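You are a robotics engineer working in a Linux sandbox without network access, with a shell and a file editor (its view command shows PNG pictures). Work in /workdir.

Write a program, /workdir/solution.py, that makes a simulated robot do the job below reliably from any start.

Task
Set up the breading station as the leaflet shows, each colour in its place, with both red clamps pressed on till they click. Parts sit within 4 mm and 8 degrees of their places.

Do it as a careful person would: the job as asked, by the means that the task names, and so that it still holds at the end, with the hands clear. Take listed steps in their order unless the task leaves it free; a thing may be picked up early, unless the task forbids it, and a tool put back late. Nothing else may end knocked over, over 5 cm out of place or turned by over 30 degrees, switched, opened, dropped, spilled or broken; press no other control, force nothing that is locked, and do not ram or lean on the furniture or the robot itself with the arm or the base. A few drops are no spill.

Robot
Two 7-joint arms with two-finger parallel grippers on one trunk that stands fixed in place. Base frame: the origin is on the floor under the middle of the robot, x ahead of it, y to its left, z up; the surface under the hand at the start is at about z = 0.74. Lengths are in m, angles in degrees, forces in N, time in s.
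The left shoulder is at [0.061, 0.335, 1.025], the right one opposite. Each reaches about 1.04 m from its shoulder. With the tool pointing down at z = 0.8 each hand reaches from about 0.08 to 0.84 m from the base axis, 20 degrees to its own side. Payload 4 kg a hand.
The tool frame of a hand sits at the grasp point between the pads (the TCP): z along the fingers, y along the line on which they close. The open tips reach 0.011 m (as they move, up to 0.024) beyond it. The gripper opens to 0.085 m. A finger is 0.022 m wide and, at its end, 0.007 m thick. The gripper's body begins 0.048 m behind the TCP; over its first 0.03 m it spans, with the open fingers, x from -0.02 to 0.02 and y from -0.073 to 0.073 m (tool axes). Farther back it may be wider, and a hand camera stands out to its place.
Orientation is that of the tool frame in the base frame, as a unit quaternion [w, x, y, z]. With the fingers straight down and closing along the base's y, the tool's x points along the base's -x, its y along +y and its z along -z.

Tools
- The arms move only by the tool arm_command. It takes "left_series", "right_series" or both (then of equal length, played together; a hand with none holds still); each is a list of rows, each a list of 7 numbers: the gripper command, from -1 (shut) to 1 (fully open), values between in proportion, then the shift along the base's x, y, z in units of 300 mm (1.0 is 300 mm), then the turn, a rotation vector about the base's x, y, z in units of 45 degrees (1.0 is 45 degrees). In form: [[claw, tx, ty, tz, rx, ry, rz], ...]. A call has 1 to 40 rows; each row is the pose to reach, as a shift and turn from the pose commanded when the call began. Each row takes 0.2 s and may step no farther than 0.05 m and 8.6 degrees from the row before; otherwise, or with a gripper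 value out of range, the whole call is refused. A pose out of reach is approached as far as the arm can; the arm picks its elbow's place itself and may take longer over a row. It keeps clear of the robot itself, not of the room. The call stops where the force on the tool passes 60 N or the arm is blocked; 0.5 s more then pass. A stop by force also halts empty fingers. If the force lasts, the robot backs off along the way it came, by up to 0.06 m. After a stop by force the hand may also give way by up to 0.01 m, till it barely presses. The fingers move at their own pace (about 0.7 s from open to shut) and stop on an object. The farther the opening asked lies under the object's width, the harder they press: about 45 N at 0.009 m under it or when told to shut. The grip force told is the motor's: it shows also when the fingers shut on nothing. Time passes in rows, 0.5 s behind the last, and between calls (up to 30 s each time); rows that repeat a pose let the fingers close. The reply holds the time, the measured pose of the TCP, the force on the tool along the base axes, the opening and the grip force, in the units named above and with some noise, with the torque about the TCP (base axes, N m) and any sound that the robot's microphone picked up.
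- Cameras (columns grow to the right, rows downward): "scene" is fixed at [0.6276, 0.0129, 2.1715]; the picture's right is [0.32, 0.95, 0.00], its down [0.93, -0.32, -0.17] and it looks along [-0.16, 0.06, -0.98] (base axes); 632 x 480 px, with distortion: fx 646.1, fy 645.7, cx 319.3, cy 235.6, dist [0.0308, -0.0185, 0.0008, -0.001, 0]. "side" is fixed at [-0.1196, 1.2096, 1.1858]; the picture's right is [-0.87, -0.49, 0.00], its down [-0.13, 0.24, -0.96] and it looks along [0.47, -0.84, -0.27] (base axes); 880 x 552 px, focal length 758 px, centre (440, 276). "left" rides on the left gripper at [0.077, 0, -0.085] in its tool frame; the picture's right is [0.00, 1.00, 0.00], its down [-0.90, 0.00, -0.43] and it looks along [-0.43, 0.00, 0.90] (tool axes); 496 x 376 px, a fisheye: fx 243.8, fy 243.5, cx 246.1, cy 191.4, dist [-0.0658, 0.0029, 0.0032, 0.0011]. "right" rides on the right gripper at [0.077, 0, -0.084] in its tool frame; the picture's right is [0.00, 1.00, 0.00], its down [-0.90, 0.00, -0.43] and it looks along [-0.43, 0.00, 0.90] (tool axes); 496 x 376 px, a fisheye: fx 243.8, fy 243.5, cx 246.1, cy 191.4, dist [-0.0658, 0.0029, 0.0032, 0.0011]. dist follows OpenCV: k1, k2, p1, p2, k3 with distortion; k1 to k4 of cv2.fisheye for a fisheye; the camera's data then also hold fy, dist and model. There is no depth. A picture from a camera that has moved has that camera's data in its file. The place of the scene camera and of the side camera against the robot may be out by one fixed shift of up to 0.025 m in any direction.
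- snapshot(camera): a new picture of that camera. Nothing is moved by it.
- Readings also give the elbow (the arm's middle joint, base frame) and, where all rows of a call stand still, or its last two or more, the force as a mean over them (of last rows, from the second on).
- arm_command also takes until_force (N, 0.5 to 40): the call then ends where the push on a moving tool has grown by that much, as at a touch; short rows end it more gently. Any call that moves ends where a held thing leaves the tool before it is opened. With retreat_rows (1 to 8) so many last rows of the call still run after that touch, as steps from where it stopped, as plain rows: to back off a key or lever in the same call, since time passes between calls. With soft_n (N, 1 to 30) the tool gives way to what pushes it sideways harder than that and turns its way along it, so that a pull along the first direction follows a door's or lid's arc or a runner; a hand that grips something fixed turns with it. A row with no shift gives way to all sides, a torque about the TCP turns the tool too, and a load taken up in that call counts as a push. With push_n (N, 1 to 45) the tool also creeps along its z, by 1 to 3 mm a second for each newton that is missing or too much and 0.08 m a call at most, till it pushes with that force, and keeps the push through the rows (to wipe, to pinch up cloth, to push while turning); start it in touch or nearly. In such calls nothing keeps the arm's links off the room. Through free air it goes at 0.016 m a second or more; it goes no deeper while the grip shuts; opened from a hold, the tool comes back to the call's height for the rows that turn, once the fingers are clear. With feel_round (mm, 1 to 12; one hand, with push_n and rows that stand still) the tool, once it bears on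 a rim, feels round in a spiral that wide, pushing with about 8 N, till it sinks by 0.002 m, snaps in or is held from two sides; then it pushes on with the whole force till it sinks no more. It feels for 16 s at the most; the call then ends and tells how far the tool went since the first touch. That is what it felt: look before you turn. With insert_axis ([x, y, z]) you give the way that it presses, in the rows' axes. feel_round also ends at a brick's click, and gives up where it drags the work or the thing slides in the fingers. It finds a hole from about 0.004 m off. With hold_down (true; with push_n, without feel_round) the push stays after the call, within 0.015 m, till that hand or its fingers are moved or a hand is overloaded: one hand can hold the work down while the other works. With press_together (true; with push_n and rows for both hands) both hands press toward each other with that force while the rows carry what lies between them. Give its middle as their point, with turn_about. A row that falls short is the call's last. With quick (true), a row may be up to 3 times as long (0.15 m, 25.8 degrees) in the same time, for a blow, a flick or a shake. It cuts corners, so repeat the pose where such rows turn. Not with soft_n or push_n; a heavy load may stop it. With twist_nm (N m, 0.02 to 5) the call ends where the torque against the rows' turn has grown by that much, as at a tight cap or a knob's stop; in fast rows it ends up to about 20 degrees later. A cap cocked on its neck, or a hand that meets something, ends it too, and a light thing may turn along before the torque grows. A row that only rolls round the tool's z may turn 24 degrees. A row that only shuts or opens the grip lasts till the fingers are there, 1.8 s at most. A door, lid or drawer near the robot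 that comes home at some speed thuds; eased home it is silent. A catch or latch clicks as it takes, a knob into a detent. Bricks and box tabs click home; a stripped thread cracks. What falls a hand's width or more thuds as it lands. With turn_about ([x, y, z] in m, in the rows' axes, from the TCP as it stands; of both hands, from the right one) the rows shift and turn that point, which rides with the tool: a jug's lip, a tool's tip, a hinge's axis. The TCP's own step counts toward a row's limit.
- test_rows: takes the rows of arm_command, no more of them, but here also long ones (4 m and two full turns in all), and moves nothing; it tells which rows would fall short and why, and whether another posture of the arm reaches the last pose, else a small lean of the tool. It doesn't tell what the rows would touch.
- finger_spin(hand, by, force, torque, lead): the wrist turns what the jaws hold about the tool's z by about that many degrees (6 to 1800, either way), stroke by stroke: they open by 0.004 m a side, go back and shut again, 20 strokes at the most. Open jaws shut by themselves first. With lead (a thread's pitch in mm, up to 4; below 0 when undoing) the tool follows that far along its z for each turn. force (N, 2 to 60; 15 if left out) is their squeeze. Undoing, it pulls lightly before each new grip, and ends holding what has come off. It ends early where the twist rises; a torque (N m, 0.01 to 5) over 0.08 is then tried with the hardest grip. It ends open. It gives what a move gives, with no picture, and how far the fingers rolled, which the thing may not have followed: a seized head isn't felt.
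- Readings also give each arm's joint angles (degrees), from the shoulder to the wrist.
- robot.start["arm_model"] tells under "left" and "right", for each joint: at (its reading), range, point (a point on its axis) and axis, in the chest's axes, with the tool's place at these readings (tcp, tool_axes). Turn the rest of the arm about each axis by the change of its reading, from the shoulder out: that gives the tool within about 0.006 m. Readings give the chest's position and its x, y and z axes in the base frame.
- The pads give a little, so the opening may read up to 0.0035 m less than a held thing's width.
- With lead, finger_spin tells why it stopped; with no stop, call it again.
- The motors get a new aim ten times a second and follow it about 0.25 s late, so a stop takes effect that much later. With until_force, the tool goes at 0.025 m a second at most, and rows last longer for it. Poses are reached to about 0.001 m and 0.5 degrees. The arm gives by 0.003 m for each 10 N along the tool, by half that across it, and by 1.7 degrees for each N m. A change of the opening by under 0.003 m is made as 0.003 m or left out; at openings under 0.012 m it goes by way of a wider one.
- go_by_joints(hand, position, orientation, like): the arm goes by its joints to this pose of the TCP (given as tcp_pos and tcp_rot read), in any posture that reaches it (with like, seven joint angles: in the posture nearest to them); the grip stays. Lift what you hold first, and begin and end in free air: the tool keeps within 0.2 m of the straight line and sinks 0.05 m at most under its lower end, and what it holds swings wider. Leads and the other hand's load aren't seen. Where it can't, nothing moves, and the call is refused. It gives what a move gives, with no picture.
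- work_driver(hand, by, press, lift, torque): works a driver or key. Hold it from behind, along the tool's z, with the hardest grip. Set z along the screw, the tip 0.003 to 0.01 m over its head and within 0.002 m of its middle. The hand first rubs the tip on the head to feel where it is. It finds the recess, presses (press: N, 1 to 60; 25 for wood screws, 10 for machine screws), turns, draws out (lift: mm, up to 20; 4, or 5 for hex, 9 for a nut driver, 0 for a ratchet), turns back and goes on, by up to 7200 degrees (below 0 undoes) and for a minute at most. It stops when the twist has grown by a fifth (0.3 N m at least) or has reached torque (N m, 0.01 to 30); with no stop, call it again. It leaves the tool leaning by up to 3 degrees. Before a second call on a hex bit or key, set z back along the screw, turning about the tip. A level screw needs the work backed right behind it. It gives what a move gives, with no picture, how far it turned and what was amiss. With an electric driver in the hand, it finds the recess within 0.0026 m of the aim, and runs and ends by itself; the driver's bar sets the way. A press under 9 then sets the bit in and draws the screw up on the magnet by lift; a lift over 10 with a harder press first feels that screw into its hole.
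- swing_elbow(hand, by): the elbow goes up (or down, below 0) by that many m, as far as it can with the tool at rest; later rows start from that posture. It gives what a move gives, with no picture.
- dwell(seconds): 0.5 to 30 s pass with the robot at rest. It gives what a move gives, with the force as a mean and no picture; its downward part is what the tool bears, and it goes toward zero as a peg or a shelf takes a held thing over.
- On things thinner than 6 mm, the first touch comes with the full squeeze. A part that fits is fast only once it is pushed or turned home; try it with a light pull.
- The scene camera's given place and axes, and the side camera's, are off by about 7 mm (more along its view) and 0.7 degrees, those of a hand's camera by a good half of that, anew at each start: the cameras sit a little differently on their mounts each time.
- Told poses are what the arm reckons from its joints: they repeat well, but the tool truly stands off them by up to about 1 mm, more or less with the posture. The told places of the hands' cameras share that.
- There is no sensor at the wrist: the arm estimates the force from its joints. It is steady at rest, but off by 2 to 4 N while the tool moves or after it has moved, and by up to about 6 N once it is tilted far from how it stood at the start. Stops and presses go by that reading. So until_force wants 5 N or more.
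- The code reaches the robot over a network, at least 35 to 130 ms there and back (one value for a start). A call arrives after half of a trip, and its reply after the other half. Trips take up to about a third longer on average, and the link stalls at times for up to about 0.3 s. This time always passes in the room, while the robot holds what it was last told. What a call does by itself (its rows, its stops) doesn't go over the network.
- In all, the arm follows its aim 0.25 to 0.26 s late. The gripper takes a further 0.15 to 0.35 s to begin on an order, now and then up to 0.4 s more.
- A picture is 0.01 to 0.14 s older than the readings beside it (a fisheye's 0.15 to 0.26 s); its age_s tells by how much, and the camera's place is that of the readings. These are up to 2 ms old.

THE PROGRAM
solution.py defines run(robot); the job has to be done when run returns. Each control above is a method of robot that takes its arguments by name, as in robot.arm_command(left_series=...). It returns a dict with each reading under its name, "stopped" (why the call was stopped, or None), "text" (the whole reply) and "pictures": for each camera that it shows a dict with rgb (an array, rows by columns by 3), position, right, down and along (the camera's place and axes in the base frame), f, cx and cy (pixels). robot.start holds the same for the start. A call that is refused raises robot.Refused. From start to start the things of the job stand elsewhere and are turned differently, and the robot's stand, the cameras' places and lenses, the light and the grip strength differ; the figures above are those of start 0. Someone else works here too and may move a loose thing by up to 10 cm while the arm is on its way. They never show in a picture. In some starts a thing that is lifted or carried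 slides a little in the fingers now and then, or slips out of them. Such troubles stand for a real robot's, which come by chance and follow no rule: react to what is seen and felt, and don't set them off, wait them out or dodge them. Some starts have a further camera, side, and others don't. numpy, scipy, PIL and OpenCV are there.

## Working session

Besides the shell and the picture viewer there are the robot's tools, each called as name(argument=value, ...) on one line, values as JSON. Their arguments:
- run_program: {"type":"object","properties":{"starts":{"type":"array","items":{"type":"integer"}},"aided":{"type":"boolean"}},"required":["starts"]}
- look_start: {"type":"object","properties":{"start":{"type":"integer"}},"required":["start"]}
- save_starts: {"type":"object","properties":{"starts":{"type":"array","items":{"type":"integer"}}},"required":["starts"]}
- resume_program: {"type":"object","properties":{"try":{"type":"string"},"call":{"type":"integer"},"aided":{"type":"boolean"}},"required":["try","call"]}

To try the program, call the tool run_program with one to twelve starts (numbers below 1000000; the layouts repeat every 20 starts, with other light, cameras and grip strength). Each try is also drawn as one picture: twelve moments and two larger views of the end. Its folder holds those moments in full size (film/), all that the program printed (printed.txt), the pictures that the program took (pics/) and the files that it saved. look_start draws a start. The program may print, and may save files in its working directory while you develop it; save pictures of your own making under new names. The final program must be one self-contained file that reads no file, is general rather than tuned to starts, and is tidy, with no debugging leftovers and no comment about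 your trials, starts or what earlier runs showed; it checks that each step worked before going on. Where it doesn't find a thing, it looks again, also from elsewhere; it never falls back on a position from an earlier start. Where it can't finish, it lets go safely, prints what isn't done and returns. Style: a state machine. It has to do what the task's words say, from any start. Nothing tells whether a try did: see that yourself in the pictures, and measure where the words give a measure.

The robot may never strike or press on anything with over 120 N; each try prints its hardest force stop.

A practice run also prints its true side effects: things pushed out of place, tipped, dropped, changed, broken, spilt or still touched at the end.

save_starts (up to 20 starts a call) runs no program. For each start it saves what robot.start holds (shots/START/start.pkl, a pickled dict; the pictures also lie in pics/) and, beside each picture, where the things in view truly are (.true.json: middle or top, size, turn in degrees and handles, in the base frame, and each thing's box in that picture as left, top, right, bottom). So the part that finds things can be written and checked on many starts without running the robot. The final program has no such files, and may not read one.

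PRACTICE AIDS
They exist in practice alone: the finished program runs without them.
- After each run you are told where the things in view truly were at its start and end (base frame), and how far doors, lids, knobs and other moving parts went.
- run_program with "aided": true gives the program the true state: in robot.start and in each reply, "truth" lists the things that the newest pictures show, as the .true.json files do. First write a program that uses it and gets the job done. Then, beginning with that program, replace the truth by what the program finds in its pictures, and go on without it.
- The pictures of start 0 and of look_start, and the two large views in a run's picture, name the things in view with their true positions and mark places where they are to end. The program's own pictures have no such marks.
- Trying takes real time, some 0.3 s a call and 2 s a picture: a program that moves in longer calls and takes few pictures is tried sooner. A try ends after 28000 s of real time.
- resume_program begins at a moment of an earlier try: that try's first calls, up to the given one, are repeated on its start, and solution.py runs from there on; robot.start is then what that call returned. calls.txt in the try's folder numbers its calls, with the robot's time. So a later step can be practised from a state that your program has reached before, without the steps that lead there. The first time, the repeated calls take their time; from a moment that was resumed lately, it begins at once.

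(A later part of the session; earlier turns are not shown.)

```bash
cd /workdir; ls; wc -l src/*; cat build.sh; cat src/a_head.py src/b_shapes.py
```

```text
build.sh
dev
pics
runs
shots
solution.py
src
src_007
start0
view
  140 src/a_head.py
  235 src/b_shapes.py
  346 src/c_vision.py
  217 src/d_hand.py
  133 src/e_parts.py
  274 src/f_bench.py
   97 src/g_plan.py
  373 src/h_job.py
   80 src/z_dev.py
 1895 total
#!/bin/bash
# ./build.sh [dev [extra.py]] 
cd /workdir
python - "$@" <<'P'
import glob,sys
parts=[open(f).read().strip('\n') for f in sorted(glob.glob('src/[a-y]_*.py'))]
if sys.argv[1:]: parts+=[open(f).read().strip('\n') for f in ['src/z_dev.py']+sys.argv[2:]]
open('solution.py','w').write('\n\n\n'.join(parts)+'\n')
compile(open('solution.py').read(),'solution.py','exec')
P
wc -l solution.py
"""Sets up the breading station as its leaflet shows.

The parts are found with the hand cameras by fitting their outlines, and a state machine takes
them to their places in the leaflet's order. Poses are 4 x 4 matrices in the robot's base frame,
in metres; angles are in degrees.
"""
import cmath
import functools
import itertools
from dataclasses import dataclass
from enum import Enum, auto

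import cv2
import numpy as np
from numpy.linalg import norm
from scipy.spatial.transform import Rotation

MM = 0.001
X, Y, Z = np.eye(3)
TABLE = 0.74
TRAY_FLOOR = TABLE + 4 * MM


# ------------------------------------------------------------------------------------- geometry

def shift(x=0.0, y=0.0, z=0.0):
    pose = np.eye(4)
    pose[:3, 3] = x, y, z
    return pose


def spot(x, y, z):
    """A shift given in mm."""
    return shift(x * MM, y * MM, z * MM)


def turn(axis, degrees):
    pose = np.eye(4)
    pose[:3, :3] = cv2.Rodrigues(np.radians(degrees) * np.asarray(axis, float))[0]
    return pose


def inverse(pose):
    result = np.eye(4)
    result[:3, :3] = pose[:3, :3].T
    result[:3, 3] = -pose[:3, :3].T @ pose[:3, 3]
    return result


def carry(pose, points):
    return np.asarray(points) @ pose[:3, :3].T + pose[:3, 3]


def unit(vectors):
    return vectors / (norm(vectors, axis=-1, keepdims=True) + 1e-12)


def wrap(degrees):
    return (degrees + 180) % 360 - 180


def turn_between(start, end):
    """The rotation vector from one pose to another, in degrees about the base axes."""
    return Rotation.from_matrix(end[:3, :3] @ start[:3, :3].T).as_rotvec(degrees=True)


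def gap(one, other):
    """The distance and the angle between two poses."""
    return norm(one[:3, 3] - other[:3, 3]), norm(turn_between(one, other))


def lean(pose):
    """The angle between a pose's z and the vertical."""
    return np.degrees(np.arccos(np.clip(pose[2, 2], -1, 1)))


def heading(pose):
    """The turn of a pose about the vertical, whatever its lean."""
    return np.degrees(np.arctan2(pose[1, 0] - pose[0, 1], pose[0, 0] + pose[1, 1]))


def ramp(values, zero, one):
    return np.clip((values - zero) / (one - zero), 0, 1)


class Boxes:
    """Boxes in space, each given as (pose of its middle, half sizes)."""

    def __init__(self, boxes):
        self.rot = np.array([pose[:3, :3] for pose, _ in boxes]).reshape(-1, 3, 3)
        self.middle = np.array([pose[:3, 3] for pose, _ in boxes]).reshape(-1, 3)
        self.half = np.array([half for _, half in boxes]).reshape(-1, 3)

    def clearances(self, points):
        """How near the points come to each box, up to 0.03 m; below zero where one is inside it."""
        nearest = np.clip(self.middle, points.min(0), points.max(0))
        near = norm(nearest - self.middle, axis=1) - norm(self.half, axis=1) < 0.03
        out = abs((points - self.middle[near, None]) @ self.rot[near]) - self.half[near, None]
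        least = np.full(len(near), 0.03)
        least[near] = (norm(np.maximum(out, 0), axis=2) + np.minimum(out.max(2), 0)).min(1)
        return least

    def clearance(self, points):
        return self.clearances(points).min(initial=0.03)

    def contain(self, points):
        local = (points - self.middle[:, None]) @ self.rot
        return (abs(local) < self.half[:, None]).all(2).any(0)

    def hide(self, eye, points, slack=2 * MM, wholly=False):
        """Which points lie in or behind a box, seen from the eye; or only those wholly behind."""
        rays = points - eye
        length = norm(rays, axis=1)
        origin = (eye - self.middle)[:, None] @ self.rot
        pace = 1 / (rays / length[:, None] @ self.rot + 1e-12)
        one, other = (-self.half[:, None] - origin) * pace, (self.half[:, None] - origin) * pace
        enter, leave = np.minimum(one, other).max(2), np.maximum(one, other).min(2)
        before = (leave if wholly else enter) < length - slack
        return (before & (leave > np.maximum(enter, 0))).any(0)


def box(x, y, z):
    """A box from its ranges along the axes, in mm."""
    spans = np.array([x, y, z], float) * MM
    return shift(*spans.mean(1)), abs(spans[:, 1] - spans[:, 0]) / 2


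def moved(pose, boxes, grow=0.0):
    return [(pose @ middle, np.maximum(half + grow, 1e-5)) for middle, half in boxes]


def surface_points(boxes, step=9 * MM):
    points = []
    for middle, half in boxes:
        axes = [np.linspace(-h, h, int(np.ceil(2 * h / step)) + 1) for h in half]
        grid = np.stack(np.meshgrid(*axes), -1).reshape(-1, 3)
        points.append(carry(middle, grid[(abs(grid) > half - 1e-6).any(1)]))
    return np.concatenate(points)


# ------------------------------------------------------------------------------ the parts' shapes

def oblong(half_x, half_y, step, corner=2.0, at=(0, 0)):
    """Points along a rectangle, its corners left out, with their outward directions."""
    xs, ys = (np.linspace(-h + corner, h - corner, int(2 * (h - corner) / step) + 2)
              if h > corner + 1 else [0] for h in (half_x, half_y))
    rows = [(x, s * half_y, 0, s) for s in (-1, 1) for x in xs]
    rows += [(s * half_x, y, s, 0) for s in (-1, 1) for y in ys]
    return np.array(rows, float) + (*at, 0, 0)


def circle(radius, count, at=(0, 0)):
    angle = np.arange(count) * 2 * np.pi / count
    out = np.c_[np.cos(angle), np.sin(angle)]
    return np.c_[out * radius + at, out]


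def line(y, half_x, out, step):
    return np.array([(x, y, 0, out) for x in np.arange(-half_x, half_x + 1, step)], float)


class Shape:
    """What a thing looks like and how much room it takes. It is built up in mm.

    An edge sample has a place, a direction and the normals of the two faces that meet there.
    It shows where it is an outline, and, if it is a crease, also where both faces are seen.
    """

    def __init__(self, solids, spin=180, faces=(Z,)):
        self.solids = solids
        self.faces = faces        # those of its directions that may point up when it lies level
        self.spin = spin          # the least turn about z after which it looks alike; 0 if round
        self.hiders = []          # those of its own solids that may cover its edges
        self.samples = []
        self.spots = []

    def edge(self, at, along, one, other, paint, crease=False, sense=0, fine=False):
        """sense is 1 where the inside is known to be the brighter side, -1 the darker."""
        self.samples.append((np.array(at) * MM, along, one, other, paint, crease, sense, fine))

    def rim(self, ring, z, paint, face=Z, inward=False, **kind):
        for x, y, *out in ring:
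            side = np.array([*out, 0]) * (-1 if inward else 1)
            self.edge((x, y, z), np.cross(Z, side), face, side, paint, **kind)

    def band(self, ring, z, paint, above):
        """A change of colour round a body, with the paint above it or below."""
        for x, y, *out in ring:
            side, off = np.array([*out, 0]), Z * (-0.01 if above else 0.01)
            self.edge((x, y, z), np.cross(Z, side), side + off, side + off, paint, crease=True)

    def round_wall(self, radius, heights, paint):
        for z, angle in itertools.product(heights, range(0, 360, 15)):
            one, out, other = (turn(Z, angle + a)[:3, 0] for a in (-7.5, 0, 7.5))
            self.edge(out * radius + Z * z, Z, one, other, paint)

    def corners(self, half_x, half_y, heights, paint):
        for z, sx, sy in itertools.product(heights, (-1, 1), (-1, 1)):
            self.edge((sx * half_x, sy * half_y, z), Z, sx * X, sy * Y, paint)

    def colour(self, xs, ys, zs, paint, weight=1.0):
        """Spots that look like the paint; with a weight below zero, spots that don't."""
        spots = list(itertools.product(xs, ys, zs))
        self.spots += [(np.array(spot) * MM, paint, weight / len(spots)) for spot in spots]

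    def halo(self, ring, z, paint, weight=0.5):
        for x, y, *_ in ring:
            self.colour([x], [y], [z], paint, -weight / len(ring))

    def done(self):
        (self.at, self.along, self.one, self.other, self.paint, self.crease, self.sense,
         self.fine) = (np.array(column) for column in zip(*self.samples))
        self.points = surface_points(self.solids)
        self.core = surface_points(moved(np.eye(4), self.solids, -2 * MM), 5 * MM)
        self.middle = (self.points.min(0) + self.points.max(0)) / 2
        return self

    def resting(self, up):
        """The pose in which it rests on the plane z = 0 with that direction of its own upward."""
        axis = np.cross(up, Z) + 1e-9 * X
        pose = turn(unit(axis * 1e9), np.degrees(np.arccos(up[2]))) @ shift(*-self.middle)
        return shift(z=-carry(pose, self.points)[:, 2].min()) @ pose

    def rests(self, level):
        """The ways in which it may come to lie: level ones, or those in which it leans on a thing."""
        ups = [unit(np.array(face, float)) for face in self.faces]
        if not level:
            ups = [turn(up, about)[:3, :3] @ turn(unit(np.cross(up, X if up[2] else Z)), tilt)[:3, :3] @ up
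                   for up in ups for tilt, step in ((15, 60), (30, 45), (48, 45))
                   for about in range(0, 360, step if self.spin else 180)]
        return [self.resting(up) for up in ups]


BAYS = (-124, 0, 124)
BAY_Y, SLOT_Y, HOLE_Y = -37, 48, 87
POSTS, SHAKER_HOLES, SPOON_HOLES, BLOCK_HOLES = (-62, 62), (-150, -75, 0), (85, 155), (-27, 27)
FLOOR, DECK, SLOT_RAIL, HOLE_RAIL, SHOULDER, PIN = 20, 30, 40, 44, 60, 73


def base_shape():
    """x runs to the right as the leaflet draws the base, y toward the row of holes."""
    posts = [box((x - 7, x + 7), (BAY_Y - 7, BAY_Y + 7), (DECK, SHOULDER)) for x in POSTS]
    posts += [box((x - 4, x + 4), (BAY_Y - 4, BAY_Y + 4), (SHOULDER, PIN)) for x in POSTS]
    rails = [box((-190, 190), (37.5, 59), (0, SLOT_RAIL - 0.5)),
             box((-190, 190), (59.5, 112), (0, HOLE_RAIL - 0.5))]
    shape = Shape([box((-190, 190), (-112, 37), (0, DECK))] + rails + posts, spin=360)
    shape.hiders = rails + posts
    opening = dict(paint="any", inward=True, crease=True, sense=1)
    for x in BAYS:
        shape.rim(oblong(49.15, 61.7, 9, 4, (x, BAY_Y)), DECK, **opening)
        shape.rim(oblong(40.9, 3.1, 6, 3, (x, SLOT_Y)), SLOT_RAIL + 0.2, **opening)
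    for x in SHAKER_HOLES:
        shape.rim(circle(19.9, 24, (x, HOLE_Y)), HOLE_RAIL + 0.2, **opening)
    for x in SPOON_HOLES:
        shape.rim(circle(6.9, 14, (x, HOLE_Y)), HOLE_RAIL + 0.2, **opening)
    outline = oblong(190.2, 112.6, 12, 4)
    shape.rim(outline[outline[:, 1] < 25], DECK, "walnut", crease=True)
    shape.rim(outline[outline[:, 1] > 62], HOLE_RAIL + 0.2, "walnut", crease=True)
    shape.rim(line(37, 180, -1, 15), SLOT_RAIL + 0.2, "any", crease=True, sense=1, fine=True)
    for x in POSTS:
        shape.rim(circle(7.4, 12, (x, BAY_Y)), SHOULDER - 0.6, "any", crease=True, sense=1)
    shape.colour(range(-170, 171, 68), (-95, -20, 65), [DECK], "walnut")
    shape.halo(oblong(205, 128, 90), DECK, "walnut")
    return shape.done()


def pan_shape(paint):
    walls = [box((s * 46, s * 50), (-62, 62), (0, 40)) for s in (-1, 1)]
    walls += [box((-50, 50), (s * 58.5, s * 62.5), (0, 40)) for s in (-1, 1)]
    shape = Shape(walls + [box((-46, 46), (-58, 58), (0, 4))])
    shape.rim(oblong(50, 62.6, 7, 11), 39.8, paint, crease=True)
    shape.rim(oblong(47.3, 59.9, 7, 11), 39.8, "any", inward=True, crease=True, sense=1, fine=True)
    shape.rim(oblong(46.6, 59.5, 12, 14), 6, paint, face=-Z, fine=True)
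    shape.colour((-38, 0, 38), (-50, -17, 17, 50), [30], paint)
    shape.halo(oblong(57, 70, 35), 40, paint)
    return shape.done()


def grid_shape():
    knob = box((-7, 7), (-7, 7), (9, 46))
    shape = Shape([box((-40, 40), (-52, 52), (0, 9.5)), knob])
    shape.hiders = [knob]
    shape.rim(oblong(39.6, 51.8, 5, 3), 9.5, "light", crease=True)
    for x, y in itertools.product(range(-32, 33, 8), range(-44, 45, 8)):
        if abs(x) == 32 or abs(y) == 44 or (x + y + 4) % 32 == 0 and np.hypot(x, y) > 20:
            shape.rim(circle(1.95, 4, (x, y)), 9.7, "any", inward=True, crease=True, sense=1,
                      fine=True)
    shape.rim(circle(6.5, 12), 45, "black", sense=-1)
    shape.round_wall(7, (14, 22, 30, 38), "black")
    shape.colour((-28, 0, 28), (-40, -20, 20, 40), [9], "dotted", 0.6)
    shape.colour([0], [0], (20, 32, 42), "black", 0.4)
    shape.halo(oblong(46, 58, 25), 9, "dotted")
    return shape.done()


def clamp_shape():
    shape = Shape([box((-20, 20), (-13, 13), (0, 19))], faces=(Z, Y, X))
    shape.rim(oblong(19.6, 12.9, 3.5, 3), 18.7, "red")
    shape.rim(oblong(19.4, 12.4, 3.5, 3), 0.2, "red", face=-Z)
    shape.corners(19.6, 12.6, (4, 9.5, 15), "red")
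    shape.colour((-15, -5, 5, 15), (-8, 0, 8), (5, 14), "red")
    shape.halo(oblong(25, 18, 12), 14, "red")
    return shape.done()


def sign_shape(paint):
    shape = Shape([box((-40, 40), (-2.5, 2.5), (0, 82))], faces=(Y,))
    ends = np.array([(s * 39.8, y, s, 0) for s in (-1, 1) for y in np.linspace(-1, 1, 6)])
    shape.rim(np.r_[line(-2.4, 36, -1, 6), line(2.4, 36, 1, 6), ends], 81.8, paint, crease=True)
    shape.rim(np.r_[line(-2.4, 36, -1, 9), line(2.4, 36, 1, 9), ends], 0.2, paint, face=-Z)
    shape.corners(39.8, 2.4, range(4, 81, 6), paint)
    shape.colour((-35, -12, 12, 35), [0], (25, 45, 80), paint)
    shape.halo(oblong(50, 16, 12), 80, paint, 0.7)
    return shape.done()


def shaker_shape(paint):
    shape = Shape([box((-18.5, 18.5), (-12, 12), (0, 86)), box((-12, 12), (-18.5, 18.5), (0, 86))],
                  spin=0, faces=(Y,))
    shape.rim(circle(18.2, 32), 85.2, paint)
    shape.rim(circle(18.5, 32), 0.8, "any", face=-Z, fine=True)
    shape.round_wall(18.3, (73, 77, 81), paint)
    shape.round_wall(19, (35, 42, 49, 56), paint)
    shape.round_wall(18.8, (6, 15, 24), "any")
    for z, radius, above in ((71.5, 18.2, True), (60, 19, False), (30.4, 19, True)):
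        shape.band(circle(radius, 32), z, paint, above)
    shape.colour((-10, 10), (-10, 10), (74, 84), paint)
    shape.halo(circle(25, 10), 85, paint)
    return shape.done()


def spoon_shape(paint, radius, length):
    """It stands on its handle's end; the bowl opens toward -y."""
    bowl = length - radius
    shape = Shape([box((-6, 6), (-6, 6), (0, bowl - radius)),
                   box((-radius, radius), (0, radius / 2), (bowl - radius, length)),
                   box((-0.8 * radius, 0.8 * radius), (0, radius),
                       (bowl - 0.8 * radius, bowl + 0.8 * radius))], spin=360, faces=(Y, -Y))
    core = 0.68 * radius
    shape.hiders = [box((-core, core), (0, core), (bowl - core, bowl + core))]
    shape.round_wall(6, range(4, 76, 5), paint)
    shape.rim(circle(5.7, 12), 0.5, paint, face=-Z)
    shape.rim(circle(5.7, 12), 77.5, paint)
    for angle in range(-70, 251, 10):
        out = turn(Y, -angle)[:3, 0]
        shape.edge(out * radius + Z * bowl, np.cross(Y, out), -Y, out, "any", crease=True)
    shape.dome = (Z * bowl * MM, radius * MM)
    shape.colour([0], [0], range(24, 76, 8), paint, 0.8)
    shape.colour((-0.4 * radius, 0.4 * radius), [0.4 * radius],
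                 (bowl - 0.4 * radius, bowl + 0.4 * radius), "steel", 0.2)
    return shape.done()


def block_shape():
    """The wooden block in which the spoons stand at first."""
    shape = Shape([box((-44, 44), (-14, 14), (0, 20))])
    shape.rim(oblong(43.5, 14, 5, 3), 20, "any", crease=True)
    for x in BLOCK_HOLES:
        shape.rim(circle(7, 14, (x, 0)), 20, "any", inward=True, crease=True, sense=1)
    shape.colour((-40, -12, 0, 12, 40), (-8, 8), [20], "beech")
    shape.halo(oblong(50, 20, 25), 20, "beech")
    return shape.done()


def tray_shape():
    rims = [box((s * 174, s * 180), (-115, 115), (0, 12)) for s in (-1, 1)]
    rims += [box((-180, 180), (s * 109, s * 115), (0, 12)) for s in (-1, 1)]
    shape = Shape(rims + [box((-180, 180), (-115, 115), (0, 4))])
    shape.rim(oblong(180, 115, 8, 16), 12, "steel", crease=True)
    shape.colour(range(-165, 166, 55), (-100, 0, 100), [4], "steel")
    shape.halo(oblong(192, 127, 60), 0, "steel", 1.0)
    return shape.done()


BASE, BLOCK, TRAY = base_shape(), block_shape(), tray_shape()
```

```bash
cd /workdir; cat src/c_vision.py
```

```text
# --------------------------------------------------------------------------------------- vision

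def finger_reach(opening):
    """How far the finger tips stand beyond the TCP; they swing forward as they shut."""
    return np.sqrt(0.05715 ** 2 - (opening / 2 - 0.0049) ** 2) - 0.0325


def link(start, end, radius, half_width):
    """A box round a link of a finger, whose ends are given as (y, z) in mm."""
    y, z = np.subtract(end, start)
    middle = shift(0, *np.add(start, end) / 2 * MM) @ turn(X, np.degrees(np.arctan2(z, y)))
    return middle, np.array([half_width, np.hypot(y, z) / 2 + radius * 0.6, radius]) * MM


def finger_boxes(opening):
    y, z = opening / 2 / MM, finger_reach(opening) / MM
    crank = np.arctan2(z + 33, y - 5.7) - np.radians(56.6)
    elbow = (30.6 + 31.7 * np.cos(crank), -83.5 + 31.7 * np.sin(crank))
    finger = [box((-11, 11), (y, y + 7), (z - 38, z)),
              link((y + 5, z - 8), (y + 25, z - 49), 5, 9),
              link((y + 7.5, z - 44.5), (y + 25.5, z - 51), 6, 13.5),
              link((y + 7.5, z - 44.5), (13.2, -77.5), 6, 19.5),
              link((y + 25.5, z - 51), elbow, 6, 13.5),
              link(elbow, (30.6, -83.5), 7, 13.5)]
    return finger + moved(turn(Z, 180), finger)


HAND_BODY = [box((-40, 40), (-40, 40), (-130, -84)), box((-30, 30), (-36, 36), (-84, -64)),
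             box((-56, -20), (-18, 18), (-110, -67)), box((60, 100), (-17, 17), (-108, -68))]
WRIST_BODY = [box((30, 96), (-50, 50), (-160, -126)), box((-48, 48), (-48, 48), (-360, -130))]


def paint_maps(rgb):
    """For each paint, how much each pixel looks like it, from 0 to 1."""
    hue, sat, val = cv2.split(cv2.cvtColor(np.clip(rgb / 255, 0, 1), cv2.COLOR_RGB2HSV))
    val = val / np.percentile(val[20:220, 90:400], 80)

    def tint(middle, width, least):
        return (ramp(abs(wrap(hue - middle)), width * 1.3, width * 0.8)
                * ramp(sat, least - 0.07, least + 0.07) * ramp(val, 0.12, 0.22))

    patch = np.ones((7, 7), np.uint8)
    pits = cv2.blur(cv2.morphologyEx(val, cv2.MORPH_BLACKHAT, patch), (9, 9))
    pale = ramp(sat, 0.36, 0.2)
    return dict(
        any=np.full_like(hue, 0.5), blue=tint(217, 20, 0.27), yellow=tint(51, 12, 0.55),
        red=tint(0, 13, 0.38), purple=tint(293, 28, 0.22), green=tint(120, 35, 0.33),
        orange=tint(22, 9, 0.6), beech=tint(33, 12, 0.26) * ramp(val, 0.5, 0.7),
        walnut=tint(20, 18, 0.14) * ramp(val, 0.88, 0.72), steel=pale,
        light=pale * ramp(val, 0.45, 0.65), white=ramp(sat, 0.45, 0.15) * ramp(val, 0.45, 0.9),
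        black=ramp(sat, 0.5, 0.3) * ramp(val, 0.58, 0.42),
        dotted=ramp(pits, 0.025, 0.07) * ramp(cv2.blur(sat, (5, 5)), 0.2, 0.12)
        * ramp(cv2.blur(val, (9, 9)), 0.4, 0.55))


def sample(image, pixels):
    pixels = pixels.astype(np.float32)
    return cv2.remap(image, pixels[..., 0], pixels[..., 1], cv2.INTER_LINEAR)


class View:
    """A hand camera's picture. `mount` corrects the told pose of the camera, in its own axes."""

    def __init__(self, picture, tool, opening, mount):
        self.image = cv2.GaussianBlur(picture["rgb"].astype(np.float32), (0, 0), 0.6)
        self.focal = np.array([picture["f"], picture["fy"]])
        self.centre = np.array([picture["cx"], picture["cy"]])
        self.bend = np.array(picture["dist"])[:4]
        self.told = shift(*picture["position"])
        self.told[:3, :3] = Rotation.from_matrix(
            np.c_[picture["right"], picture["down"], picture["along"]]).as_matrix()
        self.tool = tool
        self.fingers = moved(tool, finger_boxes(opening), 1.5 * MM) + moved(tool, HAND_BODY[:2], 4 * MM)
        self.mount = mount
        self.paints = paint_maps(self.image)

    @property
    def camera(self):
        return self.told @ self.mount

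    def project(self, points, camera=None):
        local = carry(inverse(self.camera if camera is None else camera), points)
        off = np.hypot(local[..., 0], local[..., 1]) + 1e-12
        angle = np.arctan2(off, local[..., 2])
        spread = angle * np.polyval([*self.bend[::-1], 1], angle ** 2)
        return local[..., :2] * (spread / off)[..., None] * self.focal + self.centre

    def sees(self, points, covers=()):
        """Which points are in the picture, with neither the fingers nor a cover before them."""
        pixels = self.project(points)
        inside = ((pixels > 4) & (pixels < np.array(self.image.shape[1::-1]) - 5)).all(1)
        inside &= norm(pixels - self.centre, axis=1) < 0.96 * self.focal[0]
        hiders = Boxes(self.fingers + list(covers))
        inside[inside] = ~hiders.hide(self.camera[:3, 3], points[inside])
        return inside


@dataclass
class Edges:
    """A shape's edges in one view: where they are on the shape, and where the picture has them."""
    at: np.ndarray
    found: np.ndarray
    across: np.ndarray
    offset: np.ndarray
    hit: np.ndarray


def visible_edges(shape, eye, fine):
    """The samples that show from an eye in the shape's frame, with their outward directions."""
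    rays = unit(eye - shape.at)
    one, other = (shape.one * rays).sum(1), (shape.other * rays).sum(1)
    outline = one * other < 0
    crease = shape.crease & (np.minimum(one, other) > 0)
    printed = (shape.one == shape.other).all(1)
    keep = (outline | crease & ~(printed & (one < 0.25))) & (fine | ~shape.fine)
    out = np.where(outline[:, None], shape.one + shape.other, shape.other - shape.one)
    out[printed] = Z * np.sign(shape.one[printed, 2:])
    sense = np.where(outline | printed, shape.sense, shape.one[:, 2] > 0.5)
    paint = np.where(outline | printed, shape.paint, "any")
    columns = [column[keep] for column in (shape.at, shape.along, out, sense, paint)]
    if hasattr(shape, "dome"):
        middle, radius = shape.dome
        ray = unit(eye - middle)
        start = unit(np.cross(ray, (0.3, 0.5, 0.8)))
        out = np.array([turn(ray, angle)[:3, :3] @ start for angle in range(0, 360, 10)])
        out = out[out[:, 1] > 0.1]
        dome = (middle + radius * out, np.cross(ray, out), out, np.zeros(len(out)),
                np.full(len(out), "any"))
        columns = [np.concatenate(pair) for pair in zip(columns, dome)]
    return columns


def find_edges(shape, pose, view, reach, covers):
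    """Looks for each visible edge within `reach` pixels of where the pose puts it."""
    eye = carry(inverse(pose), view.camera[:3, 3])
    columns = visible_edges(shape, eye, fine=reach < 3.5)
    seen = view.sees(carry(pose, columns[0]), covers)
    seen &= ~Boxes(shape.hiders).hide(eye, columns[0], slack=4 * MM)
    if not seen.any():
        return None
    at, along, out, sense, paint = (column[seen] for column in columns)
    pixels, ahead, beside = view.project(carry(pose, [at, at + along * 1e-4, at + out * 1e-4]))
    along = unit(ahead - pixels)
    across = along[:, ::-1] * (1, -1)
    across *= np.where(((beside - pixels) * across).sum(1) < 0, -1, 1)[:, None]
    steps = np.arange(-reach - 3, reach + 3.1, 0.5)
    lines = pixels[:, None] + steps[:, None] * across[:, None]
    profile = sum(sample(view.image, lines + k * along[:, None]) for k in (-1, 0, 1)) / 3
    slope = profile[:, 6:-4] - profile[:, 4:-6]
    strength = norm(slope, axis=2) * (sense[:, None] * slope.sum(2) <= 0)
    like = np.zeros(lines.shape[:2])
    for name in set(paint):
        like[paint == name] = sample(view.paints[name], lines[paint == name])
    before, level, after = strength[:, :-2], strength[:, 1:-1], strength[:, 2:]
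    inside, outside, steps = like[:, 2:-10], like[:, 10:-2], steps[6:-6]
    merit = (np.sqrt(level) * (level > before) * (level >= after) * (level > 4)
             * (0.25 + inside) * (1.25 - outside) * np.exp(-0.5 * (steps / reach) ** 2))
    best = np.arange(len(at)), merit.argmax(1)
    curve = (before + after - 2 * level)[best] - 1e-9
    offset = steps[best[1]] + 0.25 * (before - after)[best] / curve
    hit = merit[best] > 0
    offset = np.where(hit, offset, 0)
    return Edges(at, pixels + offset[:, None] * across, across, offset, hit)


def nudge(step):
    """A small move: a shift in mm, then a rotation vector in degrees."""
    return shift(*(step[:3] * MM)) @ turn(step[3:], 1)


@dataclass
class Fit:
    pose: np.ndarray
    support: float      # the share of the visible edges that the pictures bear out
    count: int          # how many edge samples were visible
    colour: float = 0.0

    @property
    def merit(self):
        return self.support * np.sqrt(ramp(self.colour, 0, 0.6)) * min(1, self.count / 40)


def refine(shape, guess, views, play, reaches=(4, 3, 2, 1.5), covers=(), axes=None,
           start=None, mount=False):
    """Fits a shape to its edges in the views.

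    `play` tells how far it may be off the guess: three shifts in mm and three turns in degrees,
    about `axes` (by default the robot's, through its middle). The fit begins at the pose `start`,
    if given. A common bias of the edges is fitted along, and with `mount` the camera's mount.
    """
    if axes is None:
        axes = shift(*carry(guess, shape.middle))
    local = inverse(axes) @ guess
    spread = np.array([*play, 0.3] + [4, 4, 4, 0.5, 0.5, 0.5] * mount)
    state = np.zeros(len(spread))
    if start is not None:
        move = inverse(axes) @ start @ inverse(local)
        state[:6] = *move[:3, 3] / MM, *turn_between(np.eye(4), move)
    first_mount = views[0].mount.copy()

    def misses(values, matches):
        pose = axes @ nudge(values[:6]) @ local
        correction = first_mount @ nudge(values[7:]) if mount else None
        return values[6] + np.concatenate([
            ((view.project(carry(pose, edges.at), view.told @ correction if mount else None)
              - edges.found) * edges.across).sum(1)[edges.hit] for view, edges in matches])

    for reach in (*reaches, None):
        pose = axes @ nudge(state[:6]) @ local
        if mount:
            views[0].mount[:] = first_mount @ nudge(state[7:])
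        matches = [(view, find_edges(shape, pose, view, reach or 2.5, covers)) for view in views]
        matches = [(view, edges) for view, edges in matches if edges]
        if not any(edges.hit.any() for _, edges in matches):
            return Fit(pose, 0.0, 0)
        if reach is None:
            break
        share = np.concatenate([np.full(edges.hit.sum(), min(1, 60 / len(edges.at)))
                                for _, edges in matches])
        miss = misses(state, matches)
        slopes = np.stack([(misses(state + step, matches) - miss) / 0.01
                           for step in 0.01 * np.eye(len(state))], 1)
        step = np.zeros(len(state))
        for scale in np.array([0.8, 0.5, 0.3, 0.3]) * reach:
            weight = share / (0.4 * reach) ** 2 / (1 + ((miss + slopes @ step) / scale) ** 2) ** 2
            step = -np.linalg.solve(slopes.T * weight @ slopes + np.diag(spread ** -2),
                                    slopes.T * weight @ miss + state / spread ** 2)
        state += step
    close = np.concatenate([edges.hit * ramp(abs(edges.offset - state[6]), 1.5, 0.5)
                            for _, edges in matches])
    return Fit(pose, close.mean(), len(close), colour_match(shape, pose, views, covers))


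def fit_near(shape, guess, views, plays, covers, axes=None, hint=None):
    """Keeps close to the guess, and takes a wider play only where that is borne out clearly better."""
    if axes is None:
        axes = shift(*carry(guess, shape.middle))
    best = refine(shape, guess, views, plays[0], covers=covers, axes=axes)
    for play, enough in zip(plays[1:], (0.88, 0.7)):
        if best.support > enough:
            break
        starts = [axes @ nudge(sign * 1.4 * size * axis) @ inverse(axes) @ guess
                  for size, axis in zip(play, np.eye(6)) for sign in (1, -1) if size >= 5]
        freed = refine(shape, guess, views, play, (6, 4, 3, 2, 1.5), covers, axes)
        for start in [hint] * (hint is not None) + starts:
            if freed.support < 0.9:
                other = refine(shape, guess, views, play, (6, 4, 3, 2, 1.5), covers, axes, start)
                freed = max(freed, other, key=lambda fit: fit.merit)
        if freed.support > best.support + max(0.1, 6 / (freed.count + 1)):
            best = freed
    return best


def colour_match(shape, pose, views, covers):
    """How well the spots that show have their paints, from 0 to 1."""
    spots = [spot for spot in shape.spots if spot[2] > 0]
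    points = carry(pose, [at for at, _, _ in spots])
    body = Boxes(moved(pose, shape.solids))
    total, count = 0.025, 0.05
    for view in views:
        pixels = np.round(view.project(points)).astype(int)
        shown = view.sees(points, covers) & ~body.hide(view.camera[:3, 3], points, wholly=True)
        for (_, paint, weight), (u, v) in itertools.compress(zip(spots, pixels), shown):
            total, count = total + weight * view.paints[paint][v, u], count + weight
    return total / count


class Overhead:
    """Views redrawn as seen from straight above, on level planes, for a search over all poses."""

    CELL = 2.5 * MM

    def __init__(self, views, middle, radius):
        self.views = views
        self.cells = 4 * int(np.ceil(radius / self.CELL / 2))
        self.origin = np.array(middle[:2]) - (self.cells - 1) / 2 * self.CELL
        self.cache = {}

    def warps(self, z):
        """For each view, the pixels of the plane at half a cell's pitch, and the cells it sees."""
        if z not in self.cache:
            xs, ys = self.origin[:, None] + (4 * np.arange(self.cells // 4) + 1.5) * self.CELL
            points = np.stack(np.meshgrid(xs, ys, [z]), -1)[:, :, 0]
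            self.cache[z] = []
            for view in self.views:
                seen = view.sees(points.reshape(-1, 3)).reshape(points.shape[:2])
                seen = seen * unit(view.camera[:3, 3] - points)[..., 2] ** 2
                self.cache[z].append([cv2.resize(image.astype(np.float32), None, fx=scale, fy=scale)
                                      for image, scale in ((view.project(points), 8), (seen, 4))])
        return self.cache[z]

    def layer(self, z, name):
        """The mean over the views of a paint, or of the edges' doubled direction, at a height."""
        if (z, name) not in self.cache:
            total, count = 0, 0.05
            for view, (pixels, seen) in zip(self.views, self.warps(z)):
                if name == "edges":
                    image = sample(view.image, pixels)
                    gx, gy = cv2.Sobel(image, -1, 1, 0) / 8, cv2.Sobel(image, -1, 0, 1) / 8
                    xx, xy, yy = (cv2.pyrDown((a * b) @ np.ones(3, np.float32))
                                  for a, b in ((gx, gx), (gx, gy), (gy, gy)))
                    values = (xx - yy + 2j * xy) / (xx + yy + 60)
                else:
                    values = cv2.pyrDown(sample(view.paints[name], pixels))
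                total, count = total + values * seen, count + seen
            self.cache[z, name] = total / count
        return self.cache[z, name]

    @staticmethod
    def template(shape, rest):
        """Terms (point, layer, weight) that add up to how well the shape fits, seen from above."""
        eye = carry(inverse(rest), (0.001, 0.002, 10))
        at, along, *_ = visible_edges(shape, eye, fine=False)
        at, along = carry(rest, at), along @ rest[:3, :3].T
        level = np.flatnonzero((abs(along[:, 2]) < 0.8) & (at[:, 2] > 2 * MM))
        level = level[np.linspace(0, len(level) - 1, min(len(level), 90)).astype(int)]
        terms = [(at[i], "edges", -complex(*unit(along[i, :2])) ** 2 / len(level)) for i in level]
        return terms + [(carry(rest, at), paint, weight) for at, paint, weight in shape.spots]

    def search(self, shape, rest, floor, count):
        """The likeliest poses of a shape that rests on a floor in the given way, with their scores."""
        terms = self.template(shape, rest)
        span = max(np.hypot(*at[:2]) for at, _, _ in terms)
        spin = shape.spin if lean(rest) < 1 else 360
        headings = np.arange(0, spin or 1, np.clip(0.3 / span, 2, 15))
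        pad, size = int(span / self.CELL) + 2, self.cells
        best, which = np.full((size, size), -9, np.float32), np.zeros((size, size))
        keys = [(round((floor + at[2]) / 0.004) * 0.004, name) for at, name, _ in terms]
        layers = {key: [np.pad(half(self.layer(*key)), pad).astype(np.float32)
                        for half in (np.real, np.imag)] for key in set(keys)}
        for angle in headings:
            score = np.zeros((size, size), np.float32)
            spun = cmath.rect(1, np.radians(angle))
            for (at, name, weight), key in zip(terms, keys):
                place = complex(*at[:2]) * spun / self.CELL
                row, column = pad + round(place.imag), pad + round(place.real)
                factor = weight * spun ** 2 if name == "edges" else complex(weight)
                for layer, share in zip(layers[key], (factor.real, factor.imag)):
                    if share:
                        cv2.scaleAdd(layer[row:row + size, column:column + size], share, score, score)
            which[score > best] = angle
            best = np.maximum(best, score)
        rows, columns = np.nonzero(best >= cv2.dilate(best, np.ones((5, 5), np.uint8)))
        order = np.argsort(-best[rows, columns])[:count]
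        return [(best[r, c], shift(*(self.origin + np.array([c, r]) * self.CELL), floor)
                 @ turn(Z, which[r, c]) @ rest) for r, c in zip(rows[order], columns[order])]
```

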